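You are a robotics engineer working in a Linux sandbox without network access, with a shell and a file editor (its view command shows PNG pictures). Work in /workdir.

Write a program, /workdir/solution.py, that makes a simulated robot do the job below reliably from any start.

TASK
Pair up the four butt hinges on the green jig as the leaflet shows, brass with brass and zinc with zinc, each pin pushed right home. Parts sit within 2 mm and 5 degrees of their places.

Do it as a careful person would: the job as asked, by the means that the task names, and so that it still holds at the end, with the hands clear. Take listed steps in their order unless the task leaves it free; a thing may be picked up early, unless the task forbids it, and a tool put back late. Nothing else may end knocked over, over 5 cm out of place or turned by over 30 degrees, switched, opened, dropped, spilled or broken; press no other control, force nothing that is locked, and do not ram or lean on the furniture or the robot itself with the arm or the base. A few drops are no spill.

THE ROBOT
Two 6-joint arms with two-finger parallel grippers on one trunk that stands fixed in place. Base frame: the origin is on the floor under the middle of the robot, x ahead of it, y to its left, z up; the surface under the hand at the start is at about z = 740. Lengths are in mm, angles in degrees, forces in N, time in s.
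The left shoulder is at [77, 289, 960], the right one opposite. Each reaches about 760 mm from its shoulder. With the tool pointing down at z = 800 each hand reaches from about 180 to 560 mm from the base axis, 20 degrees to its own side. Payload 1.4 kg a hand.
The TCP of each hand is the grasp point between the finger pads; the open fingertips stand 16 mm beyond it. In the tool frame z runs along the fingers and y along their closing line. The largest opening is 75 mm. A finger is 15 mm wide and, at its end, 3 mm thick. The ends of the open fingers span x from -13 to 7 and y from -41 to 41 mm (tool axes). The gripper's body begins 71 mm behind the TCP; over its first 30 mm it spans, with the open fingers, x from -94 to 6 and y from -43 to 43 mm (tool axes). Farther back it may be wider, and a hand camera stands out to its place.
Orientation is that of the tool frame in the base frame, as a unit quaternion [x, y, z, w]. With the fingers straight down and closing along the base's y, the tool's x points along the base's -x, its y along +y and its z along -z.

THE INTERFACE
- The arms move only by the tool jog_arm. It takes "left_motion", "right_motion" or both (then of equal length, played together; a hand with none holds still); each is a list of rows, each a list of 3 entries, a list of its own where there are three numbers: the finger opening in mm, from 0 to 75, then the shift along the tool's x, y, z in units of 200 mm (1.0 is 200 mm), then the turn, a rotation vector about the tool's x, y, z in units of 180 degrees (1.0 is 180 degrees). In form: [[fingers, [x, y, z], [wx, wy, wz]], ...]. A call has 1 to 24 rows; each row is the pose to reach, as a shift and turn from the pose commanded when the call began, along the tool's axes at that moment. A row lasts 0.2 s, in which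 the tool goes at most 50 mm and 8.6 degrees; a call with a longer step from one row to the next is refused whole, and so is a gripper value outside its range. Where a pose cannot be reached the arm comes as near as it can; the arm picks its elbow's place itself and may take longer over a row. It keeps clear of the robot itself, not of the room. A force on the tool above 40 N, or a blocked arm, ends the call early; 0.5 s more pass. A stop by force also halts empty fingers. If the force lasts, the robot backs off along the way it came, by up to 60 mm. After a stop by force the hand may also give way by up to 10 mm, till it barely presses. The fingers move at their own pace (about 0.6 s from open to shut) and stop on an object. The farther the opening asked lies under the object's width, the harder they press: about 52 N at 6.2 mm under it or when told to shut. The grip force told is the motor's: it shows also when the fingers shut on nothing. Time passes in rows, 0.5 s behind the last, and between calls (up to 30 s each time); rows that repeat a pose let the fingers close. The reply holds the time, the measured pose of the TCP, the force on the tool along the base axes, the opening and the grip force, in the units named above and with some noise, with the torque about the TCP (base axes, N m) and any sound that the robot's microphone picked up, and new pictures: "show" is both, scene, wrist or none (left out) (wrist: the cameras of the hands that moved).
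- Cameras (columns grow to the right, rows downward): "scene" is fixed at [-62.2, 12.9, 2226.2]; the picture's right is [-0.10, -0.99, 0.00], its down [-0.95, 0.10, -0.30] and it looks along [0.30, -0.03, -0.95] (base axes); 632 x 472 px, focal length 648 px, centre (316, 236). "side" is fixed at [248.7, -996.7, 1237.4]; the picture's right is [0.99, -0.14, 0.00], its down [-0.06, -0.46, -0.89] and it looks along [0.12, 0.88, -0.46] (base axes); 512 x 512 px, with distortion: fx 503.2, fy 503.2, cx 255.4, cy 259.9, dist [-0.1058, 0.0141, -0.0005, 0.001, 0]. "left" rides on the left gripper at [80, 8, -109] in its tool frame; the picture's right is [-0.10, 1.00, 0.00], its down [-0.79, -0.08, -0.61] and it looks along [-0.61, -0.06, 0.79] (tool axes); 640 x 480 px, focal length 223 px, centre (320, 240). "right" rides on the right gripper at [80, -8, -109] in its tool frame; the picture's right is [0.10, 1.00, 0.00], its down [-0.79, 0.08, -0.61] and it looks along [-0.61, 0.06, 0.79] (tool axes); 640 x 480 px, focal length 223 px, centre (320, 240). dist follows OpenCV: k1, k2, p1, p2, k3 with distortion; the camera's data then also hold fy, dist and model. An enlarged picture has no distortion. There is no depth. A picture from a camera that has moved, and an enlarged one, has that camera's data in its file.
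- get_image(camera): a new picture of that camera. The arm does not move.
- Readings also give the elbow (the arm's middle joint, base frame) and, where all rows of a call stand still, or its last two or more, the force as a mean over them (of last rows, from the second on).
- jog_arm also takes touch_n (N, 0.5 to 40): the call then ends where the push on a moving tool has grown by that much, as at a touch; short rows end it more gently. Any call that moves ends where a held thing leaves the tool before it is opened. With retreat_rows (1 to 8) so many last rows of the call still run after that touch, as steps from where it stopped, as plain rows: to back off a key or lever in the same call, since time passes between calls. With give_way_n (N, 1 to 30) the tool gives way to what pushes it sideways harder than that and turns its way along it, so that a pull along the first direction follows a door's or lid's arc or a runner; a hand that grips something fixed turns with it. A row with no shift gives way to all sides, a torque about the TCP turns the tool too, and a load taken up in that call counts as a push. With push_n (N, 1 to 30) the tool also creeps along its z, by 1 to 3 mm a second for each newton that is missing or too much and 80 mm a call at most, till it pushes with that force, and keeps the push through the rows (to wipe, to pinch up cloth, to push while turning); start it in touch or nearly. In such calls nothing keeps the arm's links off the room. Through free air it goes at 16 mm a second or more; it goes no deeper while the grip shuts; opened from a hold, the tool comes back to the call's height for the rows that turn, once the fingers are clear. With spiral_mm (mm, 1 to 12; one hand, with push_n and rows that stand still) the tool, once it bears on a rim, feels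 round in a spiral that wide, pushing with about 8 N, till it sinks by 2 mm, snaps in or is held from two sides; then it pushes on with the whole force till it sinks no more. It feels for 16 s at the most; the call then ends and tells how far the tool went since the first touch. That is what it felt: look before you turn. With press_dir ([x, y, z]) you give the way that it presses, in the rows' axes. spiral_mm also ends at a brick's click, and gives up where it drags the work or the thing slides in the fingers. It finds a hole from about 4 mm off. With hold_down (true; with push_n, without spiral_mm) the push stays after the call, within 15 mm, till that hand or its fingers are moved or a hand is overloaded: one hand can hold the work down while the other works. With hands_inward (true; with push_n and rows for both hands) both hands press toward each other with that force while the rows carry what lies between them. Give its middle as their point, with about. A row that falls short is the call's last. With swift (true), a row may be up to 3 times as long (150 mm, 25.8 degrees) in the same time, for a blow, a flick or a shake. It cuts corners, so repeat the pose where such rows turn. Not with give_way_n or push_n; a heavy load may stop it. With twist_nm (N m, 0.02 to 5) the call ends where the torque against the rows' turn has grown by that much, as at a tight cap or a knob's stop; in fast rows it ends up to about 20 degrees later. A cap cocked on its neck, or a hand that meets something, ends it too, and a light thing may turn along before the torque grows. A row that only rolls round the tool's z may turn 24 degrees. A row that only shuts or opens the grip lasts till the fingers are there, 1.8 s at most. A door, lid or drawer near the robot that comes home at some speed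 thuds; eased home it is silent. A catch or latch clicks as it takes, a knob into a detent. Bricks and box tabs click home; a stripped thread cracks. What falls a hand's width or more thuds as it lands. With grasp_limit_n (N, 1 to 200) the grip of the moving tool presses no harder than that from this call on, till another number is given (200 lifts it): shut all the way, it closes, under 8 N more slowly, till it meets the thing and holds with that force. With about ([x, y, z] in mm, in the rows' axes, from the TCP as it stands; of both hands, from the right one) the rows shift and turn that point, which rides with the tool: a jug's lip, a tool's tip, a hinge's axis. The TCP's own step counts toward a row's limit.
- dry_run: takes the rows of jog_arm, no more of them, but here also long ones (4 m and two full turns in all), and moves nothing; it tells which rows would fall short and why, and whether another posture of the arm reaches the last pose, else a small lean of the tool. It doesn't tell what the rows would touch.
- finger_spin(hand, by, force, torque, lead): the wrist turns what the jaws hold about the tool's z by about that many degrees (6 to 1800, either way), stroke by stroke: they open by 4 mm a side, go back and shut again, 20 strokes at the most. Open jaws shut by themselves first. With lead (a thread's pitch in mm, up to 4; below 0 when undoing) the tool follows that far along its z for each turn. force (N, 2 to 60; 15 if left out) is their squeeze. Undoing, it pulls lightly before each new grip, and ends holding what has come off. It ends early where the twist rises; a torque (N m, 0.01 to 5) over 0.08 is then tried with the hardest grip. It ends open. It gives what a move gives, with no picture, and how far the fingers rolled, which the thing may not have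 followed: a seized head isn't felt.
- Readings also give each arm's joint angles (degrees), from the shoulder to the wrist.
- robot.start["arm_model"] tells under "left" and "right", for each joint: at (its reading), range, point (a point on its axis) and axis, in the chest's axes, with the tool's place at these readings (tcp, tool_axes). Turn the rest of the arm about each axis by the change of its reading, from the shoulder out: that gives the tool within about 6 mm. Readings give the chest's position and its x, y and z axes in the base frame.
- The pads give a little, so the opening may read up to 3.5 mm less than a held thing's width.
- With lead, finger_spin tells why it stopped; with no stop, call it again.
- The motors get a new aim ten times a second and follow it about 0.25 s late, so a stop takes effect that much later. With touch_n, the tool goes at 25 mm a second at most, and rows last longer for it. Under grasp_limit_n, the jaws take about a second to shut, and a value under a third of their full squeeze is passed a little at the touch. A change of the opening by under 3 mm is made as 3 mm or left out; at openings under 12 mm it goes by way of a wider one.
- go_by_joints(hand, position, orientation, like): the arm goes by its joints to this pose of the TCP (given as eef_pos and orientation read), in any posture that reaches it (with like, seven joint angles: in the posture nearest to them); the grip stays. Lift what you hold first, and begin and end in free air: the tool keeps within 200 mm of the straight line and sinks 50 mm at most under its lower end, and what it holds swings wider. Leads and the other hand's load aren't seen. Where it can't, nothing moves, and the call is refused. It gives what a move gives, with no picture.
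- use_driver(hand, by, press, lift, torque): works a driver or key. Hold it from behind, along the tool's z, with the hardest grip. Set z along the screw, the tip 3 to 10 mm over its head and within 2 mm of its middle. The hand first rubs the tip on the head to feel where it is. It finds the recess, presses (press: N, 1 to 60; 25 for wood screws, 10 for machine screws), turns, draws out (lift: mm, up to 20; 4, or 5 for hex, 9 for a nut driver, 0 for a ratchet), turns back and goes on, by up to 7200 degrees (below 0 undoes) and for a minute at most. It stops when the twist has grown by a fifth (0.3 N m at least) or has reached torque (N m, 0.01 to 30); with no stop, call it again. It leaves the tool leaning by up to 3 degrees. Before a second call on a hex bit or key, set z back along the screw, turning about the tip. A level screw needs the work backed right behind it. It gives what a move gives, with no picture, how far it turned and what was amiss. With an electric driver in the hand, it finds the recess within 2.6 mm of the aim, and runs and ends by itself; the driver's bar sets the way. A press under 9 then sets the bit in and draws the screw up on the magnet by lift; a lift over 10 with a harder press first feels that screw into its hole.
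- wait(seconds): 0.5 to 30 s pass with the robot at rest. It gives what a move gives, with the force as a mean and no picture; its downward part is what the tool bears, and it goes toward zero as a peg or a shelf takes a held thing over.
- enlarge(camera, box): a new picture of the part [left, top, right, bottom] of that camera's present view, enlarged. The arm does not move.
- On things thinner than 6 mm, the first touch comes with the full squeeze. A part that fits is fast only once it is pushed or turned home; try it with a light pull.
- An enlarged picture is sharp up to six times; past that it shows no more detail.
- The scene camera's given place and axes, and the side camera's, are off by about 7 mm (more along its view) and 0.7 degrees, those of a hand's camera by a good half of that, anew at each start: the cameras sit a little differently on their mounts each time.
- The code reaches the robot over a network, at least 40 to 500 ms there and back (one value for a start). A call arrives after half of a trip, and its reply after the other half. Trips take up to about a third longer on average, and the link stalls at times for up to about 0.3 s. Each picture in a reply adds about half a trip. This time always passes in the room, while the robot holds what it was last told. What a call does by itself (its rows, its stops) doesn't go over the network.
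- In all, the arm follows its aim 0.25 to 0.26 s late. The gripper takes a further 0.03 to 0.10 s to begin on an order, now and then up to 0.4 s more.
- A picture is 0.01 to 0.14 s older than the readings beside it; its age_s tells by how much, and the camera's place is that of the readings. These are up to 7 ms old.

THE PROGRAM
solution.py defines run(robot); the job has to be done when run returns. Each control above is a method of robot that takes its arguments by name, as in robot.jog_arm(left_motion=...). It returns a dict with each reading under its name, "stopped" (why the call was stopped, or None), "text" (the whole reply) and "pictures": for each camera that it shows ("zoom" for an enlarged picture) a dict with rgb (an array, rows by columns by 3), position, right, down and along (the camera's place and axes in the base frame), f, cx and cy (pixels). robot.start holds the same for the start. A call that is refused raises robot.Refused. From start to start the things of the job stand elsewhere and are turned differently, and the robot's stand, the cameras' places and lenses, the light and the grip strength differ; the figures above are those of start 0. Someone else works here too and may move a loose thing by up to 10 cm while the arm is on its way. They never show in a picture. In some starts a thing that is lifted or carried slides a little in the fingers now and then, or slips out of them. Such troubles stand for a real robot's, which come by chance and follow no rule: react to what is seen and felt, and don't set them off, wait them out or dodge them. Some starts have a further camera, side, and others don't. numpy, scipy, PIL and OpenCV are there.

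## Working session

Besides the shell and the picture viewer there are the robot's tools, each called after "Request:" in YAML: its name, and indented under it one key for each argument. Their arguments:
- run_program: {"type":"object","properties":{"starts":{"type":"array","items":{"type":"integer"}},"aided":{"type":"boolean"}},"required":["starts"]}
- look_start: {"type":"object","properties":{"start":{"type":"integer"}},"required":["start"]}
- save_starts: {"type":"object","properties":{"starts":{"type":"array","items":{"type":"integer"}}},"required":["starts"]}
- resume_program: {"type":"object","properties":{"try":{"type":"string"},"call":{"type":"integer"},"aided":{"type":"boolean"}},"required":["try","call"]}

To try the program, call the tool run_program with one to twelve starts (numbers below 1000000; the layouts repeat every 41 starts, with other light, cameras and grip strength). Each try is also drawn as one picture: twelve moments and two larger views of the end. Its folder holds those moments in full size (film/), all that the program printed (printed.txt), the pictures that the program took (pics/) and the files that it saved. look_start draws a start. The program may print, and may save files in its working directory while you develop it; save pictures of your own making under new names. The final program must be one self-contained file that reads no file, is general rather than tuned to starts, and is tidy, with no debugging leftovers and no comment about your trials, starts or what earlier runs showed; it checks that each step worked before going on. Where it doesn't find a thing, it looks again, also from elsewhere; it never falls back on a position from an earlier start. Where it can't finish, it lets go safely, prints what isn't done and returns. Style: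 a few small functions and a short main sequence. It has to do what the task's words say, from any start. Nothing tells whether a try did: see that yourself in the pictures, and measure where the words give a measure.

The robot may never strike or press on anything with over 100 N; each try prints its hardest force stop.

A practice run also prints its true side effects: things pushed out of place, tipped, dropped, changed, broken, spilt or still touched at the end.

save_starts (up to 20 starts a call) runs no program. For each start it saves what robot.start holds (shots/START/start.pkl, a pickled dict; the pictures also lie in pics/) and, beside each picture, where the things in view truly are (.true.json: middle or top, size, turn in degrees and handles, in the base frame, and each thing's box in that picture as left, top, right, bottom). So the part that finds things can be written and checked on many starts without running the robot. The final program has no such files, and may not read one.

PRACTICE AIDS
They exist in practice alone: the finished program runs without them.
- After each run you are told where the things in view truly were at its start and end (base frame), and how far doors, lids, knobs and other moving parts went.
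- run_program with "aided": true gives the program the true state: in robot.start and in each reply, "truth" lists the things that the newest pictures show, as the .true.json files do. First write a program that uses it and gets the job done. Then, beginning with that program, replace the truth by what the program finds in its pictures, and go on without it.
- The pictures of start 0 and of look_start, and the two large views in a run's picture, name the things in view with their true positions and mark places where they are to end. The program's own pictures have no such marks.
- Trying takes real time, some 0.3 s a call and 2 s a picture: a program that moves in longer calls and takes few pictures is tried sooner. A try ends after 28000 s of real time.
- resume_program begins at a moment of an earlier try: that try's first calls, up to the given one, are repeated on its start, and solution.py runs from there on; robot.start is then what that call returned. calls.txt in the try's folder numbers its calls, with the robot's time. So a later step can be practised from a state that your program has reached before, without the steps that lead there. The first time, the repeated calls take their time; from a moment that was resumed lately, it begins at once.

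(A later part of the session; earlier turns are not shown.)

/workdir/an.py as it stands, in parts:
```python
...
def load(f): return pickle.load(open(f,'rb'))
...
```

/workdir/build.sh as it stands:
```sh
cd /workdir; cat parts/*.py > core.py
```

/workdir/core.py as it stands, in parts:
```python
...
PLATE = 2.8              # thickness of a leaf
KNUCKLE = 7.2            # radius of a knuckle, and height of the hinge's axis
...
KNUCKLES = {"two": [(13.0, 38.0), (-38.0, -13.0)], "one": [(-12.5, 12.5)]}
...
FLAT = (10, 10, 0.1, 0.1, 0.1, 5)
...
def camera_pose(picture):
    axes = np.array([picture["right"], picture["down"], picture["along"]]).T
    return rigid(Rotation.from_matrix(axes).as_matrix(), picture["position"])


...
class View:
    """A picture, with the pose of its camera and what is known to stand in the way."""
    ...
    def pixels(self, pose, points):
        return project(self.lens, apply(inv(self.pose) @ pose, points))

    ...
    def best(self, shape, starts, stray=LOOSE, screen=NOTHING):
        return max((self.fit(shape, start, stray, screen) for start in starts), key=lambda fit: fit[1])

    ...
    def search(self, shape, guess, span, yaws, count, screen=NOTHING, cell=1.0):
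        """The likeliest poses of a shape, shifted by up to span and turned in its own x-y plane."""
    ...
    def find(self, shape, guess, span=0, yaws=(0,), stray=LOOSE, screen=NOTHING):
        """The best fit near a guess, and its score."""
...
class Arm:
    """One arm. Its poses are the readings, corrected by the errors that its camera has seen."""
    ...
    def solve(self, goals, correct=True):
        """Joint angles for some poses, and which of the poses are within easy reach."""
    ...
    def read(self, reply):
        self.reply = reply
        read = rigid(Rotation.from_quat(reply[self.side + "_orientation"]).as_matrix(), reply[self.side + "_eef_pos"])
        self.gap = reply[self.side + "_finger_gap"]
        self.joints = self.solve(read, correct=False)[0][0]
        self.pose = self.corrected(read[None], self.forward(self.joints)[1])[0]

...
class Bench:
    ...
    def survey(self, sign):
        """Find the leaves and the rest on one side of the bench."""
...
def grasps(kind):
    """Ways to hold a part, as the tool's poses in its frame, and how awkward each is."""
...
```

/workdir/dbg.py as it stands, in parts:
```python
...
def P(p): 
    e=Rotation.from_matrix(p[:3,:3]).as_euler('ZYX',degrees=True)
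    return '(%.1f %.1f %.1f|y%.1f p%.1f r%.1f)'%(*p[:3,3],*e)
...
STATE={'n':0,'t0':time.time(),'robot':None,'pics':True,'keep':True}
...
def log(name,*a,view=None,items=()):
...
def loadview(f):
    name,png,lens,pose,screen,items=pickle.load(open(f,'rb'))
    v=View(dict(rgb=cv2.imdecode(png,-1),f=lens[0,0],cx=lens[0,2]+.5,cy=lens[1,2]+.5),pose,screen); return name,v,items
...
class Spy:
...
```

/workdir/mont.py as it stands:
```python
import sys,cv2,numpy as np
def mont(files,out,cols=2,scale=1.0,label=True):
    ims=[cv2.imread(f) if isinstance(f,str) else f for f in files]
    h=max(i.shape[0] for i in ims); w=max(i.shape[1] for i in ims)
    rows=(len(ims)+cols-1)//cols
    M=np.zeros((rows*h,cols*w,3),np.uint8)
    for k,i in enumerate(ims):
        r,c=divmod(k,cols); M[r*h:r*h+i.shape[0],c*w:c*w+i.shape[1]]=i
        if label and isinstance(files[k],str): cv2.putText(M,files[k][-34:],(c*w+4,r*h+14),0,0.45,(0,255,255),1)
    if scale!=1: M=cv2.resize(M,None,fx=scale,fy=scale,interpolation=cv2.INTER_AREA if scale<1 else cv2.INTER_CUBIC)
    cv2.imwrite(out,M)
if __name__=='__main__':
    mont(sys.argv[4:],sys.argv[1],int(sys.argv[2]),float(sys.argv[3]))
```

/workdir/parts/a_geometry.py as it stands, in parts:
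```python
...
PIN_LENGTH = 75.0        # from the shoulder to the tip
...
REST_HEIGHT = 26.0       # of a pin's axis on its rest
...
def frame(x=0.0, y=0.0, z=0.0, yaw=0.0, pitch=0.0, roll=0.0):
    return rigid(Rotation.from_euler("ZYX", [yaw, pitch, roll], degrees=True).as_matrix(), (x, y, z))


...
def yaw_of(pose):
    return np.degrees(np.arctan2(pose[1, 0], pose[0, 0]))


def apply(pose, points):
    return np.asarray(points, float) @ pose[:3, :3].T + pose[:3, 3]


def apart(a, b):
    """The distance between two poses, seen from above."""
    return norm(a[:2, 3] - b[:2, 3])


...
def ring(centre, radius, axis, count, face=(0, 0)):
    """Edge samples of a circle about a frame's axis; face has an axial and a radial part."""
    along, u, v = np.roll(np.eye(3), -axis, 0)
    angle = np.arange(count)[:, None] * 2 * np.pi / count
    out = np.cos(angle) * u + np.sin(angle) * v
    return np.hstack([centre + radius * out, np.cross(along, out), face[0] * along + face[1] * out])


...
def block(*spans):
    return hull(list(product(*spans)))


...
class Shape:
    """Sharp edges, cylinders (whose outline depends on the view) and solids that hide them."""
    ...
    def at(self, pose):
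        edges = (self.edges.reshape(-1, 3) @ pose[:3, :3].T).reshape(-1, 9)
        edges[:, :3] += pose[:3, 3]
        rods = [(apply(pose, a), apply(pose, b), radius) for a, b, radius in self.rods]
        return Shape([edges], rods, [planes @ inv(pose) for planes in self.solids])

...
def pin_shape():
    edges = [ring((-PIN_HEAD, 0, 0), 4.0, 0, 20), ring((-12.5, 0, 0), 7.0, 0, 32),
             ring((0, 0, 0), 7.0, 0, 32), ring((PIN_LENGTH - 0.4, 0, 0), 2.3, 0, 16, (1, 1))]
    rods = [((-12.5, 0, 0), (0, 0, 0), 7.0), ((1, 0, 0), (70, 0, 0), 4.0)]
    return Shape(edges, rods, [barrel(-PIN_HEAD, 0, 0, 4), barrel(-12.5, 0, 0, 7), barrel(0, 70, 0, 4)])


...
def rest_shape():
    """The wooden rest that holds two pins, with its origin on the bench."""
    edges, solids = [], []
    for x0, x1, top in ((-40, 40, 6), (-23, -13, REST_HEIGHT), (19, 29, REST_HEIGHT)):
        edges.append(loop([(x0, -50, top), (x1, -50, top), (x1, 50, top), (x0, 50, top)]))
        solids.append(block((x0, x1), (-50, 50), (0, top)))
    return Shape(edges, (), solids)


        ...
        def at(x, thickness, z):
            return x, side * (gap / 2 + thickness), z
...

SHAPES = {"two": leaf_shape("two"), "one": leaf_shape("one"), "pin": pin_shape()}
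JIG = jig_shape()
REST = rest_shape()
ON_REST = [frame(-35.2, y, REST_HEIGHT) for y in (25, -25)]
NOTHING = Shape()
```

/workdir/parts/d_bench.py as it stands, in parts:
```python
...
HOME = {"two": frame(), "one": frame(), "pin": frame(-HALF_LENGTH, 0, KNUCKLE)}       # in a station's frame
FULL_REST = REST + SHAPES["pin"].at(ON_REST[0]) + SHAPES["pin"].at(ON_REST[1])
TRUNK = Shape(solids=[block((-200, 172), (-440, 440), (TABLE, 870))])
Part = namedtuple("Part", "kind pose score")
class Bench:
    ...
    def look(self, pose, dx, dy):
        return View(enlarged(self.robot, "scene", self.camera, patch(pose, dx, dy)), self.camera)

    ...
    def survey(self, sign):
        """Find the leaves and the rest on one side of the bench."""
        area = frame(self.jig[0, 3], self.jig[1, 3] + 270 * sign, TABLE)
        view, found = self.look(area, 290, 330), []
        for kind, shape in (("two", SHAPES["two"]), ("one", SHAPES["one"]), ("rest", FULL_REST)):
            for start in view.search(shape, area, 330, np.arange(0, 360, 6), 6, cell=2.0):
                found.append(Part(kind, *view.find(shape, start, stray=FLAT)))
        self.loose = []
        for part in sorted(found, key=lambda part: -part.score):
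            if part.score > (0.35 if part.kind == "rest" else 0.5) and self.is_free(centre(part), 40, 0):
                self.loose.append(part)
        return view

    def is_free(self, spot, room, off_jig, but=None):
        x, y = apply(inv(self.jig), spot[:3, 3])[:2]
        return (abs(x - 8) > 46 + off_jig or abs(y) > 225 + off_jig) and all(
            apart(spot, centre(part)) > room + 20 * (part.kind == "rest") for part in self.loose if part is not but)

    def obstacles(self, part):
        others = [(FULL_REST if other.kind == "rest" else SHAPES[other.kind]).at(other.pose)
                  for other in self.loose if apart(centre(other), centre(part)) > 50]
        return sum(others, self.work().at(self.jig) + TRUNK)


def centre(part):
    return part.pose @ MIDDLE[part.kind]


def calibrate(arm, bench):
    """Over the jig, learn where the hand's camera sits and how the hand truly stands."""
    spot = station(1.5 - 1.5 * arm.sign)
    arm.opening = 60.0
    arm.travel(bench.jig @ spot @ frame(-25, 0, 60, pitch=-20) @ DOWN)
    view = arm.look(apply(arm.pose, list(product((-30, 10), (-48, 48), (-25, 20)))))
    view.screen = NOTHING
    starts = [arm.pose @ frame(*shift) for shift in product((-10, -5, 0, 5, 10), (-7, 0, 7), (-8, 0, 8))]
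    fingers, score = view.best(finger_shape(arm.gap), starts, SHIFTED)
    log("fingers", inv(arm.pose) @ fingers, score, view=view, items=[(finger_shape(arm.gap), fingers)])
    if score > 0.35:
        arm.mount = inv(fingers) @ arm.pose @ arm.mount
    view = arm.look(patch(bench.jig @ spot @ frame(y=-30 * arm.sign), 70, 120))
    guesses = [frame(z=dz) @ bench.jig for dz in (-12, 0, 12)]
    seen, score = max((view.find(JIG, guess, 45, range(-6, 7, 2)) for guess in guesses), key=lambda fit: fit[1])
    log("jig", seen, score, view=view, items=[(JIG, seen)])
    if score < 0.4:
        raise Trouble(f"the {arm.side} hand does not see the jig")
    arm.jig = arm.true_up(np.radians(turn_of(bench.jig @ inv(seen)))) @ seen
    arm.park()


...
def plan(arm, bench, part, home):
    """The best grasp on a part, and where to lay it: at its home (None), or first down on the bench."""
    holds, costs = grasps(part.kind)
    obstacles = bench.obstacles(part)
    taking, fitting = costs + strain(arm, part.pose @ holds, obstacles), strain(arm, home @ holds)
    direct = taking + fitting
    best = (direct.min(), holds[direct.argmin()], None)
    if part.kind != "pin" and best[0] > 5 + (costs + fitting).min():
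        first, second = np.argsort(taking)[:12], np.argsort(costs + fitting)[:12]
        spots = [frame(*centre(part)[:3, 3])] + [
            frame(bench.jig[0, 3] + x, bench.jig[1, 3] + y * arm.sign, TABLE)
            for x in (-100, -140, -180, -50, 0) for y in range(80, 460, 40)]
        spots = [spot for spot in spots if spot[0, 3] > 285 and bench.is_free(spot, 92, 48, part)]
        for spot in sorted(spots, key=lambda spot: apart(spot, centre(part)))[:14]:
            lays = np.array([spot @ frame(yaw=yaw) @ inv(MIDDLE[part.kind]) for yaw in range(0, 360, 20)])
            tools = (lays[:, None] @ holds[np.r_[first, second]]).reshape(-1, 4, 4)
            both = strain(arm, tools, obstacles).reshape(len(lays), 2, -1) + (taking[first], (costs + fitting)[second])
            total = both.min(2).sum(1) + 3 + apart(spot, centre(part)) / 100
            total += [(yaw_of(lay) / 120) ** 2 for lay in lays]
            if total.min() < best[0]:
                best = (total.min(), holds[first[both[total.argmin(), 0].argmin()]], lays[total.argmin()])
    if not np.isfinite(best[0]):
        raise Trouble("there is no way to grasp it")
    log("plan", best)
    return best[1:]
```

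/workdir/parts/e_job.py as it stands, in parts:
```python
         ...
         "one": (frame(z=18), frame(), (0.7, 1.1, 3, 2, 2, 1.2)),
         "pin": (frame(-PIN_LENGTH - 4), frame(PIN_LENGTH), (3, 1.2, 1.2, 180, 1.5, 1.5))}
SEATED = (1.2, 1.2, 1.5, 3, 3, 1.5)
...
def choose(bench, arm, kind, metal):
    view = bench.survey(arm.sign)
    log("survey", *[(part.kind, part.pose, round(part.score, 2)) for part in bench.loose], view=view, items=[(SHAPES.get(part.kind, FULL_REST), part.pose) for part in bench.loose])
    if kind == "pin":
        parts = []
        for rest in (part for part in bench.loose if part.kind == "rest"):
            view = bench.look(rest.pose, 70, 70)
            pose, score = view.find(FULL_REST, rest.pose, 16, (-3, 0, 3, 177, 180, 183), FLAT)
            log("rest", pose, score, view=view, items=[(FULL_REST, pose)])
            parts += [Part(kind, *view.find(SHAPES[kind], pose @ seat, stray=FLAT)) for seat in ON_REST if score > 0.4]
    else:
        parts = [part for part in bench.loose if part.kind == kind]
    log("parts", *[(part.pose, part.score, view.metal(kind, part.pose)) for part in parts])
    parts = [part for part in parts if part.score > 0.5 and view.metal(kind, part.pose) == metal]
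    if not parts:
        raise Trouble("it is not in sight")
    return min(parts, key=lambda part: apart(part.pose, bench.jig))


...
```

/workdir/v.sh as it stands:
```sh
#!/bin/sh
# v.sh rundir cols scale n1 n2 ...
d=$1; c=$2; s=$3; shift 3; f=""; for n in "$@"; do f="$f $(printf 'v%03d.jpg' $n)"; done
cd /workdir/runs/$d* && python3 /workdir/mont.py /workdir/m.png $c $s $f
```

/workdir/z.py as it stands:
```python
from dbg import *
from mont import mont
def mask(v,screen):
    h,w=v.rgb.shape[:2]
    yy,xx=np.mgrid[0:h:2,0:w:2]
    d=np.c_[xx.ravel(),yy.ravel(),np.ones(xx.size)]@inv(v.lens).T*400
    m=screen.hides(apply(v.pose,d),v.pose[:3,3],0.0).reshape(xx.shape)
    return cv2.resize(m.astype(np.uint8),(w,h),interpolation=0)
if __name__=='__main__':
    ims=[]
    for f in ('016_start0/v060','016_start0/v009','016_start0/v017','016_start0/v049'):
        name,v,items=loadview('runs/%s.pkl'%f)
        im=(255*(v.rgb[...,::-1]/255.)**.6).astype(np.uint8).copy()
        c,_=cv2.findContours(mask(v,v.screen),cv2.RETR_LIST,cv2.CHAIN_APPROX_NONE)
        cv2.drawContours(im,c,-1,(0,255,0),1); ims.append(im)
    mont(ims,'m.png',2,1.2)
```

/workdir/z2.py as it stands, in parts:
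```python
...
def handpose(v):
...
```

```bash
cd /workdir && python3 - <<'E'
s=open('parts/e_job.py').read()
s=s.replace('"pin": (frame(-PIN_LENGTH - 4), frame(PIN_LENGTH), (3, 1.2, 1.2, 180, 1.5, 1.5))}','"pin": (frame(-PIN_LENGTH - 6), frame(PIN_LENGTH), (5, 1.2, 1.2, 180, 1.5, 1.5))}')
old=s[s.index("            view = bench.look(rest.pose, 70, 70)"):s.index("    else:\n        parts = [part for part in bench.loose if part.kind == kind]")]
new='''            view = bench.look(rest.pose, 70, 70)
            parts += hunt(view, kind, rest.pose @ frame(z=REST_HEIGHT), 60, (-4, 0, 4, 176, 180, 184), 1.0)
            log("rest", view=view, items=[(SHAPES[kind], part.pose) for part in parts])
'''
s=s.replace(old,new)
s=s.replace("    return min(parts, key=lambda part: apart(part.pose, bench.jig))","    return min(distinct(parts), key=lambda part: apart(part.pose, bench.jig))")
s=s.replace("SHAPES.get(part.kind, FULL_REST)","SHAPES[part.kind]")
open('parts/e_job.py','w').write(s)
s=open('parts/d_bench.py').read()
old=s[s.index("        view, found = self.look(area, 290, 330), []"):s.index("    def is_free(")]
new='''        view = self.look(area, 290, 330)
        found = [part for kind in ("two", "one", "rest") for part in hunt(view, kind, area, 330)]
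        self.loose = distinct(part for part in found if part.score > (0.35 if part.kind == "rest" else 0.5)
                              and self.is_off_jig(centre(part), 0))
        return view

    def is_off_jig(self, spot, room):
        x, y = apply(inv(self.jig), spot[:3, 3])[:2]
        return abs(x - 8) > 46 + room or abs(y) > 225 + room

'''
s=s.replace(old,new)
old=s[s.index("    def is_free("):s.index("    def obstacles(")]
new='''    def is_free(self, spot, but):
        """Is there room to lay a leaf down here?"""
        return spot[0, 3] > 285 and self.is_off_jig(spot, 48) and all(
            apart(spot, centre(part)) > 92 + 20 * (part.kind == "rest") for part in self.loose if part is not but)

'''
s=s.replace(old,new)
s=s.replace("if spot[0, 3] > 285 and bench.is_free(spot, 92, 48, part)]","if bench.is_free(spot, part)]")
s=s.replace('''        others = [(FULL_REST if other.kind == "rest" else SHAPES[other.kind]).at(other.pose)
                  for other in self.loose if apart(centre(other), centre(part)) > 50]''','''        others = [SHAPES[other.kind].at(other.pose) for other in self.loose if apart(centre(other), centre(part)) > 50]''')
s=s.replace('''FULL_REST = REST + SHAPES["pin"].at(ON_REST[0]) + SHAPES["pin"].at(ON_REST[1])
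''','')
s=s.replace('''def calibrate(''','''def hunt(view, kind, plane, span, yaws=range(0, 360, 6), cell=2.0):
    """What may be parts of one kind that lie on a plane."""
    starts = view.search(SHAPES[kind], plane, span, yaws, 6, cell=cell)
    return [Part(kind, *view.find(SHAPES[kind], start, stray=FLAT)) for start in starts]


def distinct(parts):
    """Of the parts that would lie in the same place, the one that fits best."""
    kept = []
    for part in sorted(parts, key=lambda part: -part.score):
        room = {"pin": 20, "rest": 60}.get(part.kind, 40)
        if all(apart(centre(part), centre(other)) > max(room, 60 * (other.kind == "rest")) for other in kept):
            kept.append(part)
    return kept


def calibrate(''')
open('parts/d_bench.py','w').write(s)
s=open('parts/a_geometry.py').read()
s=s.replace('''    """The wooden rest that holds two pins, with its origin on the bench."""''','''    """The wooden rest with two pins on it; its origin is on the bench."""''')
s=s.replace('''        solids.append(block((x0, x1), (-50, 50), (0, top)))
    return Shape(edges, (), solids)''','''        solids.append(block((x0, x1), (-50, 50), (0, top)))
    return sum((pin_shape().at(frame(-35.2, y, REST_HEIGHT)) for y in (25, -25)), Shape(edges, (), solids))''')
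s=s.replace('''"pin": pin_shape()}''','''"pin": pin_shape(), "rest": rest_shape()}''')
s=s.replace('''REST = rest_shape()
ON_REST = [frame(-35.2, y, REST_HEIGHT) for y in (25, -25)]
''','')
open('parts/a_geometry.py','w').write(s)
E
sh build.sh; cat > z5.py <<'E'
from dbg import *
for n,(x,y,yaw) in ((2,(507.9,274.5,-2.7)),(19,(507.9,274.5,177.3)),(34,(567.3,-371.9,7.7)),(98,(567.1,-370.6,6.8))):
    name,v,items=loadview('runs/016_start0/v%03d.pkl'%n); t=time.time()
    parts=hunt(v,'pin',frame(x,y,766,yaw=yaw),60,(-4,0,4,176,180,184),1.0)
    print(n,'%.1fs'%(time.time()-t),[(P(p.pose),round(p.score,2)) for p in distinct(parts)])
E
python3 z5.py; cat t4.py | head -30
```

```text
2 0.5s [('(471.0 251.2 766.0|y-2.7 p-0.0 r0.0)', 0.76), ('(473.6 301.4 766.0|y-2.8 p-0.0 r0.0)', 0.71)]
19 0.6s [('(473.6 301.5 766.0|y-2.8 p-0.0 r0.0)', 0.68)]
34 0.5s [('(528.6 -352.0 766.0|y7.8 p-0.0 r-0.0)', 0.71), ('(535.3 -401.6 766.0|y7.8 p-0.0 r-0.0)', 0.67)]
98 0.5s [('(530.2 -400.4 766.0|y6.8 p-0.0 r0.0)', 0.67)]
from dbg import *
class R:
    def __init__(s,n):
        s.d=pickle.load(open(f'runs/008_start{n}/survey.pkl','rb')); s.start=s.d['start']; s.q=['jig','left','right']
    def enlarge(s,**k): return {'pictures':{'zoom':s.d[s.q.pop(0)]}}
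core.log=lambda *a,**k: STATE.update(last=a)
for n in map(int,sys.argv[1:]):
    r=R(n); b=Bench(r); print(n,P(b.jig))
    sh=frame(z=770-b.jig[2,3]); b.jig=sh@b.jig; b.camera=sh@b.camera
    for side in('left','right'):
        a=Arm(r,side); t=time.time(); v=b.survey(a.sign); print(' survey %.1fs'%(time.time()-t),[p.kind+'%.2f'%p.score for p in b.loose])
        for p in b.loose:
            if p.kind=='rest': ps=[Part('pin',p.pose@s,1) for s in ON_REST]
            elif v.metal(p.kind,p.pose)!=('brass' if a.sign>0 else 'zinc'): continue
            else: ps=[p]
            for p in ps:
                o=[]
                for st in((0,1) if a.sign>0 else (3,2)):
                    t=time.time()
                    try:
                        h,lay=plan(a,b,p,b.jig@station(st)@HOME[p.kind]); e=Rotation.from_matrix((h@inv(DOWN))[:3,:3]).as_euler('XZY',degrees=True)
                        c=STATE['last'][1][0]; k=np.argmin(np.abs(grasps(p.kind)[0]-h).sum((1,2)))
                        o.append('c%.1f x%d flip%d t%d r%d'%(c,h[0,3],k//55%2,k//5%11*5-10,(0,6,-6,12,-12)[k%5])+('' if lay is None else ' lay(%d,%d,%d) %.1fs'%(lay[0,3],lay[1,3],yaw_of(lay),time.time()-t)))
                    except Trouble: o.append('NONE')
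                print('  ',p.kind,'(%d,%d,%d)'%(*p.pose[:2,3],yaw_of(p.pose)),' | '.join(o))
```

```bash
cd /workdir && cat > solution.py <<'E'
import sys,pickle; sys.path.insert(0,'/workdir')
from dbg import *
def run(robot):
    robot=Spy(robot)
    core.run(robot)
    print('real',time.time()-STATE['t0'])
E
cat > summ.py <<'E'
import sys,glob,re
for d in sorted(glob.glob('runs/%s*'%sys.argv[1])):
    L=open(d+'/out.txt').read().split('\n'); print('##',d,[l for l in L if l.startswith('real')])
    cur=None; out=[]; mins={}
    for l in L:
        w=l.split()
        if len(w)>2 and w[1].startswith('c') and w[1][1:].isdigit():
            k=w[2]
            if k=='=====': cur=dict(name=w[3]+w[4],c=w[1],n=0,p=0,ins=''); out.append(cur)
            sc=re.search(r'\) (\d\.\d\d)',l)
            if sc and k in('locate','held','home','inspect','fingers','jig'): mins[k]=min(mins.get(k,(9,'')),(float(sc.group(1)),w[3]))
            if cur and k=='home': cur['n']+=1
            if cur and k=='gripped': cur['p']+=1
            if cur and k=='inspect' and 'pin' in cur['name']: cur['ins']+=' x'+w[4][1:]
        elif l.strip() and not l.startswith('real'): out.append(l.strip()[:200])
    s=''
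    for o in out: s+=('%s:%s/%d%s%s '%(o['name'],o['c'],o['n'],'*'*(o['p']-1) if o['p'] else '-',o['ins']) if isinstance(o,dict) else '\n   !! '+o+'\n')
    print(s); print('   min',{k:'%.2f%s'%v for k,v in mins.items()})
E
```

```text
(no output)
```

Request:
run_program:
  starts: [1,2,4,9]

```text
start 1: the program ran to its end; ended at 637 s after 315 calls; force stops 0; side effects: none; picture: runs/017_start1/film.png
truly, at the start (base frame, mm): brass two-knuckle leaf middle [327.0, 124.0, 747.0], turned -100.0 degrees; brass one-knuckle leaf middle [334.0, 300.0, 747.0], turned 114.0 degrees; brass hinge pin middle [557.0, 386.0, 766.0], turned -63.0 degrees; brass two-knuckle leaf middle [408.0, 469.0, 747.0], turned -79.0 degrees; brass one-knuckle leaf middle [292.0, 469.0, 747.0], turned 82.0 degrees; brass hinge pin middle [580.0, 342.0, 766.0], turned -63.0 degrees; zinc two-knuckle leaf middle [435.0, -255.0, 747.0], turned 166.0 degrees; zinc one-knuckle leaf middle [308.0, -151.0, 747.0], turned -71.0 degrees; zinc hinge pin middle [550.0, -271.0, 766.0], turned -91.0 degrees; zinc two-knuckle leaf middle [575.0, -416.0, 747.0], turned -86.0 degrees; zinc one-knuckle leaf middle [327.0, -367.0, 747.0], turned 26.0 degrees; zinc hinge pin middle [549.0, -321.0, 766.0], turned -91.0 degrees; zinc pin rest middle [555.0, -296.0, 753.0], turned -91.0 degrees; brass pin rest middle [573.0, 367.0, 753.0], turned -63.0 degrees
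truly, at the end (base frame, mm): brass two-knuckle leaf middle [485.0, 229.0, 777.0], turned -90.0 degrees; brass one-knuckle leaf middle [485.0, 190.0, 777.0], turned -90.0 degrees; brass hinge pin middle [557.0, 386.0, 766.0], turned -62.0 degrees; brass two-knuckle leaf middle [408.0, 469.0, 747.0], turned -79.0 degrees; brass one-knuckle leaf middle [292.0, 469.0, 747.0], turned 82.0 degrees; brass hinge pin middle [477.0, 209.0, 777.0], turned -90.0 degrees; zinc two-knuckle leaf middle [485.0, 17.0, 777.0], turned -90.0 degrees; zinc one-knuckle leaf middle [309.0, -140.0, 747.0], turned -68.0 degrees; zinc hinge pin middle [550.0, -271.0, 766.0], turned -91.0 degrees; zinc two-knuckle leaf middle [485.0, -89.0, 777.0], turned -90.0 degrees; zinc one-knuckle leaf middle [327.0, -367.0, 747.0], turned 26.0 degrees; zinc hinge pin middle [549.0, -321.0, 766.0], turned -91.0 degrees

start 2: the program ran to its end; ended at 923 s after 464 calls; force stops 0; side effects: none; picture: runs/017_start2/film.png
truly, at the start (base frame, mm): brass two-knuckle leaf middle [479.0, 265.0, 747.0], turned -144.0 degrees; brass one-knuckle leaf middle [404.0, 161.0, 747.0], turned 6.0 degrees; brass hinge pin middle [712.0, 328.0, 766.0], turned -69.0 degrees; brass two-knuckle leaf middle [500.0, 373.0, 747.0], turned 43.0 degrees; brass one-knuckle leaf middle [373.0, 280.0, 747.0], turned -7.0 degrees; brass hinge pin middle [730.0, 281.0, 766.0], turned -69.0 degrees; zinc two-knuckle leaf middle [432.0, -307.0, 747.0], turned 110.0 degrees; zinc one-knuckle leaf middle [376.0, -96.0, 747.0], turned 114.0 degrees; zinc hinge pin middle [625.0, -313.0, 766.0], turned -104.0 degrees; zinc two-knuckle leaf middle [513.0, -476.0, 747.0], turned 7.0 degrees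; zinc one-knuckle leaf middle [391.0, -410.0, 747.0], turned -175.0 degrees; zinc hinge pin middle [612.0, -361.0, 766.0], turned -104.0 degrees; zinc pin rest middle [624.0, -338.0, 753.0], turned -104.0 degrees
truly, at the end (base frame, mm): brass two-knuckle leaf middle [535.0, 179.0, 777.0], turned -89.0 degrees; brass one-knuckle leaf middle [535.0, 140.0, 777.0], turned -90.0 degrees; brass hinge pin middle [527.0, 53.0, 777.0], turned -90.0 degrees; brass two-knuckle leaf middle [535.0, 73.0, 777.0], turned -89.0 degrees; brass one-knuckle leaf middle [535.0, 34.0, 777.0], turned -90.0 degrees; brass hinge pin middle [527.0, 159.0, 777.0], turned -90.0 degrees; zinc two-knuckle leaf middle [535.0, -33.0, 777.0], turned -89.0 degrees; zinc one-knuckle leaf middle [535.0, -72.0, 777.0], turned -90.0 degrees; zinc hinge pin middle [527.0, -53.0, 777.0], turned -90.0 degrees; zinc two-knuckle leaf middle [535.0, -139.0, 777.0], turned -89.0 degrees; zinc one-knuckle leaf middle [535.0, -178.0, 777.0], turned -90.0 degrees; zinc hinge pin middle [527.0, -159.0, 777.0], turned -89.0 degrees

start 4: the program ran to its end; ended at 916 s after 439 calls; force stops 0; side effects: none; picture: runs/017_start4/film.png
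truly, at the start (base frame, mm): brass two-knuckle leaf middle [395.0, 223.0, 747.0], turned -92.0 degrees; brass one-knuckle leaf middle [352.0, 16.0, 747.0], turned -95.0 degrees; brass hinge pin middle [603.0, 294.0, 766.0], turned -100.0 degrees; brass two-knuckle leaf middle [469.0, 319.0, 747.0], turned 166.0 degrees; brass one-knuckle leaf middle [307.0, 323.0, 747.0], turned -84.0 degrees; brass hinge pin middle [594.0, 245.0, 766.0], turned -100.0 degrees; zinc two-knuckle leaf middle [355.0, -212.0, 747.0], turned -82.0 degrees; zinc one-knuckle leaf middle [401.0, -396.0, 747.0], turned -141.0 degrees; zinc hinge pin middle [590.0, -363.0, 766.0], turned -98.0 degrees; zinc two-knuckle leaf middle [506.0, -532.0, 747.0], turned 178.0 degrees; zinc one-knuckle leaf middle [356.0, -536.0, 747.0], turned -135.0 degrees; zinc hinge pin middle [583.0, -412.0, 766.0], turned -98.0 degrees; brass pin rest middle [604.0, 268.0, 753.0], turned -100.0 degrees; zinc pin rest middle [592.0, -388.0, 753.0], turned -98.0 degrees; butt hinge leaflet middle [696.0, -45.0, 873.0], turned -78.0 degrees
truly, at the end (base frame, mm): brass two-knuckle leaf middle [485.0, 128.0, 777.0], turned -89.0 degrees; brass one-knuckle leaf middle [485.0, 90.0, 777.0], turned -90.0 degrees; brass hinge pin middle [477.0, 3.0, 777.0], turned -89.0 degrees; brass two-knuckle leaf middle [485.0, 22.0, 777.0], turned -89.0 degrees; brass one-knuckle leaf middle [485.0, -16.0, 777.0], turned -90.0 degrees; brass hinge pin middle [477.0, 109.0, 777.0], turned -89.0 degrees; zinc two-knuckle leaf middle [485.0, -84.0, 777.0], turned -89.0 degrees; zinc one-knuckle leaf middle [485.0, -122.0, 777.0], turned -90.0 degrees; zinc hinge pin middle [477.0, -103.0, 777.0], turned -89.0 degrees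; zinc two-knuckle leaf middle [485.0, -190.0, 777.0], turned -89.0 degrees; zinc one-knuckle leaf middle [485.0, -229.0, 777.0], turned -90.0 degrees; zinc hinge pin middle [477.0, -209.0, 777.0], turned -90.0 degrees

start 9: the program ran to its end; ended at 830 s after 428 calls; force stops 0; side effects: none; picture: runs/017_start9/film.png
truly, at the start (base frame, mm): brass two-knuckle leaf middle [502.0, 270.0, 747.0], turned -96.0 degrees; brass one-knuckle leaf middle [406.0, 55.0, 747.0], turned 159.0 degrees; brass hinge pin middle [629.0, 338.0, 766.0], turned -74.0 degrees; brass two-knuckle leaf middle [522.0, 366.0, 747.0], turned 89.0 degrees; brass one-knuckle leaf middle [366.0, 380.0, 747.0], turned -123.0 degrees; brass hinge pin middle [642.0, 289.0, 766.0], turned -74.0 degrees; zinc two-knuckle leaf middle [513.0, -340.0, 747.0], turned -109.0 degrees; zinc one-knuckle leaf middle [378.0, -275.0, 747.0], turned -130.0 degrees; zinc hinge pin middle [656.0, -352.0, 766.0], turned -110.0 degrees; zinc two-knuckle leaf middle [491.0, -439.0, 747.0], turned 23.0 degrees; zinc one-knuckle leaf middle [389.0, -476.0, 747.0], turned -100.0 degrees; zinc hinge pin middle [639.0, -399.0, 766.0], turned -110.0 degrees; zinc pin rest middle [653.0, -377.0, 753.0], turned -110.0 degrees; brass pin rest middle [641.0, 315.0, 753.0], turned -74.0 degrees
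truly, at the end (base frame, mm): brass two-knuckle leaf middle [535.0, 128.0, 777.0], turned -90.0 degrees; brass one-knuckle leaf middle [535.0, 90.0, 777.0], turned -90.0 degrees; brass hinge pin middle [527.0, 3.0, 777.0], turned -89.0 degrees; brass two-knuckle leaf middle [535.0, 22.0, 777.0], turned -89.0 degrees; brass one-knuckle leaf middle [535.0, -16.0, 777.0], turned -90.0 degrees; brass hinge pin middle [527.0, 109.0, 777.0], turned -89.0 degrees; zinc two-knuckle leaf middle [535.0, -84.0, 777.0], turned -89.0 degrees; zinc one-knuckle leaf middle [535.0, -122.0, 777.0], turned -90.0 degrees; zinc hinge pin middle [527.0, -103.0, 777.0], turned -90.0 degrees; zinc two-knuckle leaf middle [535.0, -190.0, 777.0], turned -89.0 degrees; zinc one-knuckle leaf middle [535.0, -229.0, 777.0], turned -90.0 degrees; zinc hinge pin middle [527.0, -209.0, 777.0], turned -90.0 degrees
```

```bash
cd /workdir && python3 summ.py 017
```

```text
## runs/017_start1 ['real 579.5467882156372']
two0:c17/4 two1:c40/0- 
   !! station 2, brass two-knuckle leaf: it is not in sight
two1:c43/0- 
   !! station 2, brass two-knuckle leaf: it is not in sight
two1:c46/0- 
   !! station 2, brass two-knuckle leaf: it is not in sight
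two1:c49/0- 
   !! station 2, brass two-knuckle leaf: it is not in sight
two2:c52/4 two3:c77/7 one0:c108/9* one2:c158/0 
   !! station 3, zinc one-knuckle leaf: it is not in the fingers
one2:c173/0 
   !! station 3, zinc one-knuckle leaf: it is not in the fingers
one2:c189/0 
   !! station 3, zinc one-knuckle leaf: it is not in the fingers
one2:c206/0 
   !! station 3, zinc one-knuckle leaf: it is not in the fingers
one3:c222/0 
   !! station 4, zinc one-knuckle leaf: it is not in the fingers
one3:c236/0 
   !! station 4, zinc one-knuckle leaf: it is not in the fingers
one3:c252/0 
   !! station 4, zinc one-knuckle leaf: it is not in the fingers
one3:c269/0 
   !! station 4, zinc one-knuckle leaf: it is not in the fingers
pin0:c285/6 x-0.5 
   !! Not done: the brass two-knuckle leaf of station 2

   !! Not done: the brass one-knuckle leaf of station 2

   !! Not done: the zinc one-knuckle leaf of station 3

   !! Not done: the zinc one-knuckle leaf of station 4

   !! Not done: the brass pin of station 2

   !! Not done: the zinc pin of station 3

   !! Not done: the zinc pin of station 4

   min {'fingers': '0.79#3', 'jig': '0.64#2', 'locate': '0.75#91', 'held': '0.70#73', 'home': '0.62#109', 'inspect': '0.61#115'}
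## runs/017_start2 ['real 963.314450263977']
two0:c17/4 two1:c40/4* two2:c82/5* two3:c125/6* one0:c169/4* one1:c208/6 one2:c237/6* one3:c281/12 pin0:c322/8 x-0.9 x-0.8 x-0.7 pin1:c370/6 x-0.5 pin2:c401/6 x-0.3 pin3:c432/7 x-0.4 
   min {'fingers': '0.73#1', 'jig': '0.64#2', 'locate': '0.72#18', 'held': '0.59#175', 'home': '0.46#157', 'inspect': '0.60#165'}
## runs/017_start4 ['real 996.1136481761932']
two0:c17/4 two1:c40/6 two2:c71/7 two3:c100/4 one0:c124/8 one1:c157/25 one2:c227/8 one3:c258/14 pin0:c304/6 x-0.4 pin1:c334/6 x-0.2 pin2:c365/12 x-0.4 pin3:c409/6 x-0.4 
   min {'fingers': '0.83#3', 'jig': '0.67#2', 'locate': '0.73#206', 'held': '0.65#240', 'home': '0.52#212', 'inspect': '0.42#245'}
## runs/017_start9 ['real 887.691677570343']
two0:c17/7 two1:c47/4* two2:c90/5 two3:c117/4* one0:c157/12 one1:c199/13 one2:c243/9 one3:c278/5 pin0:c303/6 x-0.7 pin1:c333/7 x-0.4 pin2:c366/7 x-0.3 pin3:c398/6 x-0.6 
   min {'fingers': '0.81#1', 'jig': '0.72#2', 'locate': '0.67#24', 'held': '0.72#123', 'home': '0.57#201', 'inspect': '0.52#194'}
```

```bash
cd /workdir && grep -n -A3 'c40 =====' runs/017_start1/out.txt | cut -c1-420; grep -A16 'c158 =====' runs/017_start1/out.txt | cut -c1-330; grep -e gripped -e ' down ' runs/017_start1/out.txt | cut -c1-100 | sed -n 11,30p
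```

```text
22:  83 c40 =====  two 1
23-  83 c41 survey #17 [one (344.2 286.9 740.0|y-157.2 p-0.0 r-0.0) 0.82] [one (294.1 456.3 740.0|y171.4 p-0.0 r-0.0) 0.74] [two (416.6 453.9 740.0|y10.0 p0.0 r0.0) 0.71] [rest (577.9 366.5 740.0|y26.7 p0.0 r0.0) 0.55]
24-  83 c41 parts  [(416.6 453.9 740.0|y10.0 p0.0 r0.0) 0.71 zinc]
25-station 2, brass two-knuckle leaf: it is not in sight
 306 c158 =====  one 2
 306 c159 survey #77 [one (298.7 -130.5 740.0|y18.7 p0.0 r0.0) 0.83] [one (304.4 -372.5 740.0|y115.3 p0.0 r-0.0) 0.75] [rest (557.3 -295.6 740.0|y178.0 p-0.0 r0.0) 0.46]
 306 c159 parts  [(298.7 -130.5 740.0|y18.7 p0.0 r0.0) 0.83 zinc] [(304.4 -372.5 740.0|y115.3 p0.0 r-0.0) 0.75 zinc]
 306 c159 plan  [2.00 (-2.3 -1.4 20.4|y178.9 p9.9 r173.9) None]
 313 c162 locate #78 (299.1 -137.2 734.4|y18.4 p1.1 r-0.4) 0.86
 315 c164 locate #79 (300.0 -136.7 733.0|y18.1 p1.0 r-0.6) 0.76
 328 c167 down  (9.5 -82.4 -39.2|y13.3 p-0.5 r2.7)
 329 c168 gripped  0.00 (9.0 -82.4 -39.2|y13.1 p-0.6 r2.7)
station 3, zinc one-knuckle leaf: it is not in the fingers
 341 c173 =====  one 2
 341 c174 survey #80 [one (298.7 -130.5 740.0|y18.7 p0.0 r0.0) 0.84] [one (304.4 -372.5 740.0|y115.3 p0.0 r-0.0) 0.75] [rest (557.3 -295.6 740.0|y178.0 p-0.0 r0.0) 0.46]
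 341 c174 parts  [(298.7 -130.5 740.0|y18.7 p0.0 r0.0) 0.84 zinc] [(304.4 -372.5 740.0|y115.3 p0.0 r-0.0) 0.75 zinc]
 341 c174 plan  [2.00 (-2.3 -1.4 20.4|y178.9 p9.9 r173.9) None]
 349 c177 locate #81 (297.9 -137.5 733.8|y18.3 p1.3 r-0.4) 0.86
 352 c179 locate #82 (297.2 -137.9 734.6|y18.4 p1.4 r-0.1) 0.82
 361 c183 down  (59.4 -165.5 -98.1|y30.2 p-1.9 r4.5)
 363 c184 gripped  0.00 (58.7 -165.7 -97.8|y30.2 p-1.8 r4.5)
 328 c167 down  (9.5 -82.4 -39.2|y13.3 p-0.5 r2.7)
 329 c168 gripped  0.00 (9.0 -82.4 -39.2|y13.1 p-0.6 r2.7)
 361 c183 down  (59.4 -165.5 -98.1|y30.2 p-1.9 r4.5)
 363 c184 gripped  0.00 (58.7 -165.7 -97.8|y30.2 p-1.8 r4.5)
 392 c199 down  (132.2 -211.5 -165.3|y47.1 p-3.9 r6.6)
 393 c200 gripped  0.00 (131.1 -212.5 -165.2|y47.1 p-4.4 r6.6)
 425 c216 down  (60.9 -166.0 -88.7|y30.8 p-0.8 r4.0)
 427 c217 gripped  0.00 (60.5 -166.0 -88.6|y30.8 p-0.8 r4.0)
 463 c230 down  (-2.5 -5.2 -5.1|y0.4 p-0.4 r1.3)
 465 c231 gripped  0.00 (-4.1 -2.1 -4.5|y0.2 p-0.9 r0.6)
 496 c246 down  (61.2 -160.0 -72.4|y29.2 p1.1 r3.5)
 498 c247 gripped  0.00 (59.8 -160.8 -71.9|y29.0 p1.1 r3.6)
 530 c262 down  (128.9 -213.3 -141.4|y45.6 p-0.3 r5.7)
 532 c263 gripped  0.00 (128.8 -213.1 -140.8|y45.5 p-0.0 r5.6)
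 565 c279 down  (67.3 -173.9 -75.4|y31.5 p1.5 r3.3)
 567 c280 gripped  0.00 (67.0 -173.9 -75.5|y31.4 p1.4 r3.2)
 597 c293 down  (0.0 -1.7 -0.8|y0.0 p-0.5 r-0.0)
 598 c294 gripped  12.60 (0.2 -1.4 -0.5|y-0.0 p-0.5 r-0.2)
```

```bash
cd /workdir && sh v.sh 017_start1 3 0.8 17 77 79; sed -n 160,170p runs/017_start1/calls.txt | cut -c1-200; ls runs/017_start1 runs/017_start1/film | grep -v '^v' | head -40
```

```text
160 312.1 s jog_arm
161 313.0 s jog_arm
162 313.1 s enlarge
163 315.2 s jog_arm
164 315.5 s enlarge
165 317.4 s jog_arm
166 322.9 s jog_arm
167 327.9 s jog_arm
168 329.4 s jog_arm
169 331.5 s jog_arm
170 333.0 s jog_arm
runs/017_start1:
calls.txt
film
film.png
out.txt
pics
printed.txt
solution.py
state108.pkl
state158.pkl
state222.pkl
state285.pkl
state315.pkl
state40.pkl
state52.pkl
state77.pkl

runs/017_start1/film:
00_0s.png
01_30s.png
02_65s.png
03_89s.png
04_121s.png
05_158s.png
06_215s.png
07_268s.png
08_333s.png
09_412s.png
10_540s.png
11_637s.png
```

View /workdir/m.png

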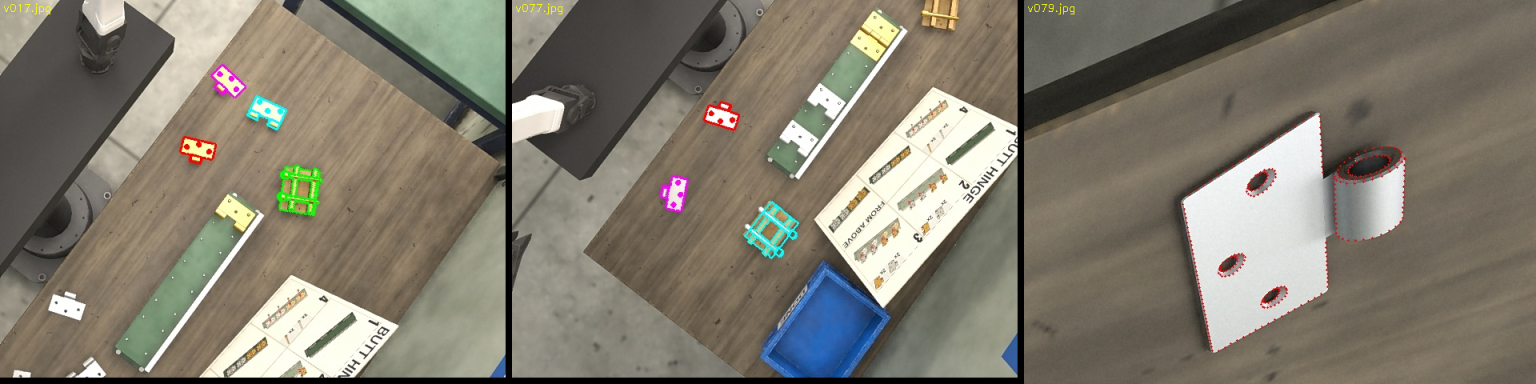

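View /workdir/runs/017_start1/film.png

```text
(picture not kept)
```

```bash
cd /workdir && cat > z6.py <<'E'
from dbg import *
A,jig,cam,start,fitted,n=pickle.load(open('runs/017_start1/state158.pkl','rb'))
class R: pass
r=R(); r.start=start
a=Arm(r,'right'); a.mount,a.twist=A[1][:2]; print('twist',np.degrees(a.twist),'limits',np.degrees(a.limits).T)
H,C=grasps('one'); k=np.argmin([norm(h[:3,3]-(-2.3,-1.4,20.4))+abs(abs(yaw_of(h))-178.9) for h in H]); hold=H[k]; print(P(hold))
for pose in (frame(298.7,-130.5,740,18.7),frame(299.1,-137.2,734.4,18.4,1.1,-.4),frame(300,-136.7,733,18.1,1.0,-.6)):
    for z in (45,18,0):
        j,ok=a.solve(frame(z=z)@pose@hold); print(z,np.degrees(j[0]),ok)
E
python3 z6.py; ls runs/017_start1/pics | sed -n 75,90p; cat runs/017_start1/pics/$(ls runs/017_start1/pics | grep json | sed -n 1p) | cut -c1-600
```

```text
twist [ 0.9 -1.9  3.9] limits [[-148.  -88.    2.  -88.    2. -118.]
 [ 173.  118.  175.   88.  178.  118.]]
(-2.3 -1.4 20.4|y178.9 p9.9 r173.9)
45 [ 32.8  15.7 128.9  23.4  88.7  11.1] [ True]
18 [ 32.8  20.3 130.8  16.9  88.7  11.1] [ True]
0 [ 32.8  23.6 131.8  12.6  88.7  11.1] [ True]
45 [ 31.8  17.  128.8  23.5  88.7  10.3] [ True]
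18 [ 31.8  21.6 130.6  17.   88.7  10.3] [ True]
0 [ 31.8  25.  131.4  12.8  88.7  10.3] [ True]
45 [ 31.9  17.3 128.7  23.1  88.9  10.7] [ True]
18 [ 31.9  22.  130.5  16.7  88.9  10.7] [ True]
0 [ 31.9  25.4 131.3  12.5  88.9  10.7] [ True]
126_zoom.json
126_zoom.png
128_zoom.json
128_zoom.png
131_zoom.json
131_zoom.png
135_zoom.json
135_zoom.png
138_zoom.json
138_zoom.png
141_zoom.json
141_zoom.png
145_zoom.json
145_zoom.png
150_zoom.json
150_zoom.png
{"position": [220.4, 151.8, 1080.7], "right": [0.1009, 0.9949, -0.0083], "down": [0.7889, -0.0749, 0.61], "along": [0.6063, -0.0681, -0.7924], "f": 222.8, "cx": 320.0, "cy": 240.0, "age_s": 0.032}
```

```bash
cd /workdir && cat >> z6.py <<'E'
m=inv(Arm(r,'right').pose)@camera_pose(start['pictures']['right'])
for c in (162,164,177,179):
    d=json.load(open('runs/017_start1/pics/%03d_zoom.json'%c)); T=camera_pose(d)@inv(m)
    j,ok=a.solve(T,correct=False); print(c,P(T),np.degrees(j[0]),ok)
E
python3 z6.py | tail -4
```

```text
0 [ 31.8  25.  131.4  12.8  88.7  10.3] [ True]
45 [ 31.9  17.3 128.7  23.1  88.9  10.7] [ True]
18 [ 31.9  22.  130.5  16.7  88.9  10.7] [ True]
0 [ 31.9  25.4 131.3  12.5  88.9  10.7] [ True]Traceback (most recent call last):
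  File "/workdir/z6.py", line 12, in <module>
    d=json.load(open('runs/017_start1/pics/%03d_zoom.json'%c)); T=camera_pose(d)@inv(m)
                ~~~~^^^^^^^^^^^^^^^^^^^^^^^^^^^^^^^^^^^^^^^^^
FileNotFoundError: [Errno 2] No such file or directory: 'runs/017_start1/pics/162_zoom.json'
```

```bash
cd /workdir && python3 - <<'E'
s=open('z6.py').read()
s=s[:s.index("m=inv(")]+'''
from z2 import handpose
for n in (78,79,81,82):
    name,v,items=loadview('runs/017_start1/v%03d.pkl'%n); gap,T=handpose(v)
    print(n,P(T),np.degrees(a.solve(T)[0][0]))
import glob
m=inv(Arm(r,'right').pose)@camera_pose(start['pictures']['right'])
for f in sorted(glob.glob('runs/017_start1/pics/1[5-8]*_zoom.json')):
    d=json.load(open(f)); T=camera_pose(d)@inv(m)
    if T[2,3]<1000: j,ok=a.solve(T,correct=False); print(f[-13:],P(T),np.degrees(j[0]),ok)
'''
open('z6.py','w').write(s)
E
python3 z6.py | tail -n +12
```

```text
0 [ 31.9  25.4 131.3  12.5  88.9  10.7] [ True]
78 (218.8 -370.3 878.5|y151.7 p3.9 r176.8) [-24.7 -12.2 138.5  48.9  89.   -0.3]
79 (220.8 -381.3 860.9|y151.6 p5.2 r176.7) [-27.3 -10.  141.   42.9  88.7  -2.7]
81 (199.6 -390.5 899.3|y146.3 p4.2 r177.6) [-32.6 -16.1 136.2  54.8  89.6  -2.8]
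82 (199.7 -401.2 880.8|y146.4 p5.0 r177.4) [-35.2 -13.7 138.9  49.1  89.2  -5.5]
150_zoom.json (317.5 314.0 790.1|y66.9 p16.2 r176.7) [ 66.9  75.9  30.6  74.8  97.2 172.9] [False]
158_zoom.json (316.6 304.2 805.5|y-112.9 p13.6 r176.6) [66.  73.4 30.9 62.3 86.5  0.2] [False]
160_zoom.json (309.7 309.2 775.5|y-113.6 p13.8 r175.4) [66.4 74.7 33.8 57.8 85.6  1.2] [False]
164_zoom.json (309.4 309.2 813.6|y-113.4 p13.9 r175.4) [66.4 72.3 31.7 62.2 85.6  1.1] [False]
169_zoom.json (480.3 211.5 812.7|y166.3 p13.7 r177.4) [ 49.8  86.7   2.1  82.6 100.8  62. ] [False]
171_zoom.json (482.0 206.7 806.1|y166.7 p14.4 r177.0) [ 49.6  87.    2.6  80.9 101.2  61.3] [False]
173_zoom.json (480.8 209.9 806.1|y166.2 p14.1 r176.7) [ 49.7  87.1   2.5  80.9 100.8  61.9] [False]
176_zoom.json (482.8 209.2 805.9|y166.4 p14.4 r176.9) [ 49.7  87.2   2.4  80.9 101.1  61.6] [False]
178_zoom.json (483.7 208.5 807.9|y166.3 p14.7 r177.0) [ 49.6  87.    2.4  81.1 101.5  61.7] [False]
180_zoom.json (480.3 208.8 802.8|y166.5 p14.2 r177.0) [ 49.8  87.3   2.8  80.7 101.   61.8] [False]
182_zoom.json (484.2 209.5 808.5|y166.4 p14.6 r177.1) [ 49.6  87.    2.3  81.3 101.5  61.7] [False]
184_zoom.json (481.9 208.7 789.0|y166.5 p14.3 r176.6) [ 49.7  88.3   3.1  78.9 100.9  61.6] [False]
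188_zoom.json (483.3 208.4 836.2|y166.4 p15.0 r176.5) [ 49.7  84.6   2.   83.3 101.5  61.5] [False]
```

```bash
cd /workdir && cat > z7.py <<'E'
from dbg import *
import glob
def tint(v,kind,pose,mode):
    side = 1 if kind == "two" else -1
    spans=KNUCKLES[kind]
    kn=np.vstack([ring((x,0,KNUCKLE),KNUCKLE,0,16,(0,1)) for x0,x1 in spans for x in np.arange(x0+4,x1-3,3)])
    eye=(inv(pose)@v.pose)[:3,3]; d=eye-kn[:,:3]; d/=norm(d,axis=1,keepdims=True)
    kn=kn[(d*kn[:,6:]).sum(1)>0.7,:3]
    pl=np.array([(x, side * y, PLATE) for x in range(-32, 33, 8) for y in (14, 30, 42)])
    spots=pl if mode==0 else kn
    c=cv2.remap(v.rgb,v.pixels(pose,spots).astype(np.float32)[None],None,cv2.INTER_LINEAR)[0].astype(float)
    t=(c[:,0]-c[:,2])/(c[:,0]+c[:,2]+1)
    return np.median(t) if mode<2 else np.median(t[c[:,0]<=np.median(c[:,0])])
R={1:[],-1:[]}
for d in sorted(glob.glob('runs/017*')):
    for f in sorted(glob.glob(d+'/v0*.pkl')):
        if pickle.load(open(f,'rb'))[0]!='survey': continue
        name,v,items=loadview(f)
        for sh,pose,_ in items:
            if len(sh.rods)>2: continue
            kind='two' if len(sh.rods)==2 else 'one'
            R[1 if pose[1,3]>0 else -1].append([tint(v,kind,pose,m) for m in range(3)])
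for n in range(12):
    D=pickle.load(open(f'runs/008_start{n}/survey.pkl','rb'))
    for key,sg in(('left',1),('right',-1)):
        v=View(D[key],camera_pose(D['start']['pictures']['scene'])); area=frame(490,270*sg,740)
        for p in distinct(p for k in('two','one') for p in hunt(v,k,area,330) if p.score>.6):
            R[1 if p.pose[1,3]>-30 else -1].append([tint(v,p.kind,p.pose,m) for m in range(3)])
np.set_printoptions(precision=2)
for k in R:
    a=np.sort(R[k],0); print(k,len(a),'\n',a[:6].T,'\n',a[-6:].T)
E
python3 z7.py
```

```text
1 101 
 [[0.06 0.06 0.06 0.06 0.06 0.06]
 [0.24 0.24 0.24 0.24 0.24 0.24]
 [0.31 0.31 0.39 0.39 0.39 0.39]] 
 [[0.54 0.55 0.55 0.55 0.55 0.55]
 [0.58 0.59 0.59 0.59 0.59 0.6 ]
 [0.7  0.7  0.7  0.71 0.71 0.74]]
-1 92 
 [[-0.07 -0.07 -0.07 -0.07 -0.07 -0.07]
 [-0.06 -0.06 -0.06 -0.06 -0.05 -0.05]
 [-0.07 -0.06 -0.06 -0.06 -0.06 -0.05]] 
 [[0.03 0.03 0.03 0.03 0.03 0.03]
 [0.03 0.03 0.03 0.03 0.03 0.03]
 [0.04 0.04 0.04 0.04 0.04 0.04]]
```

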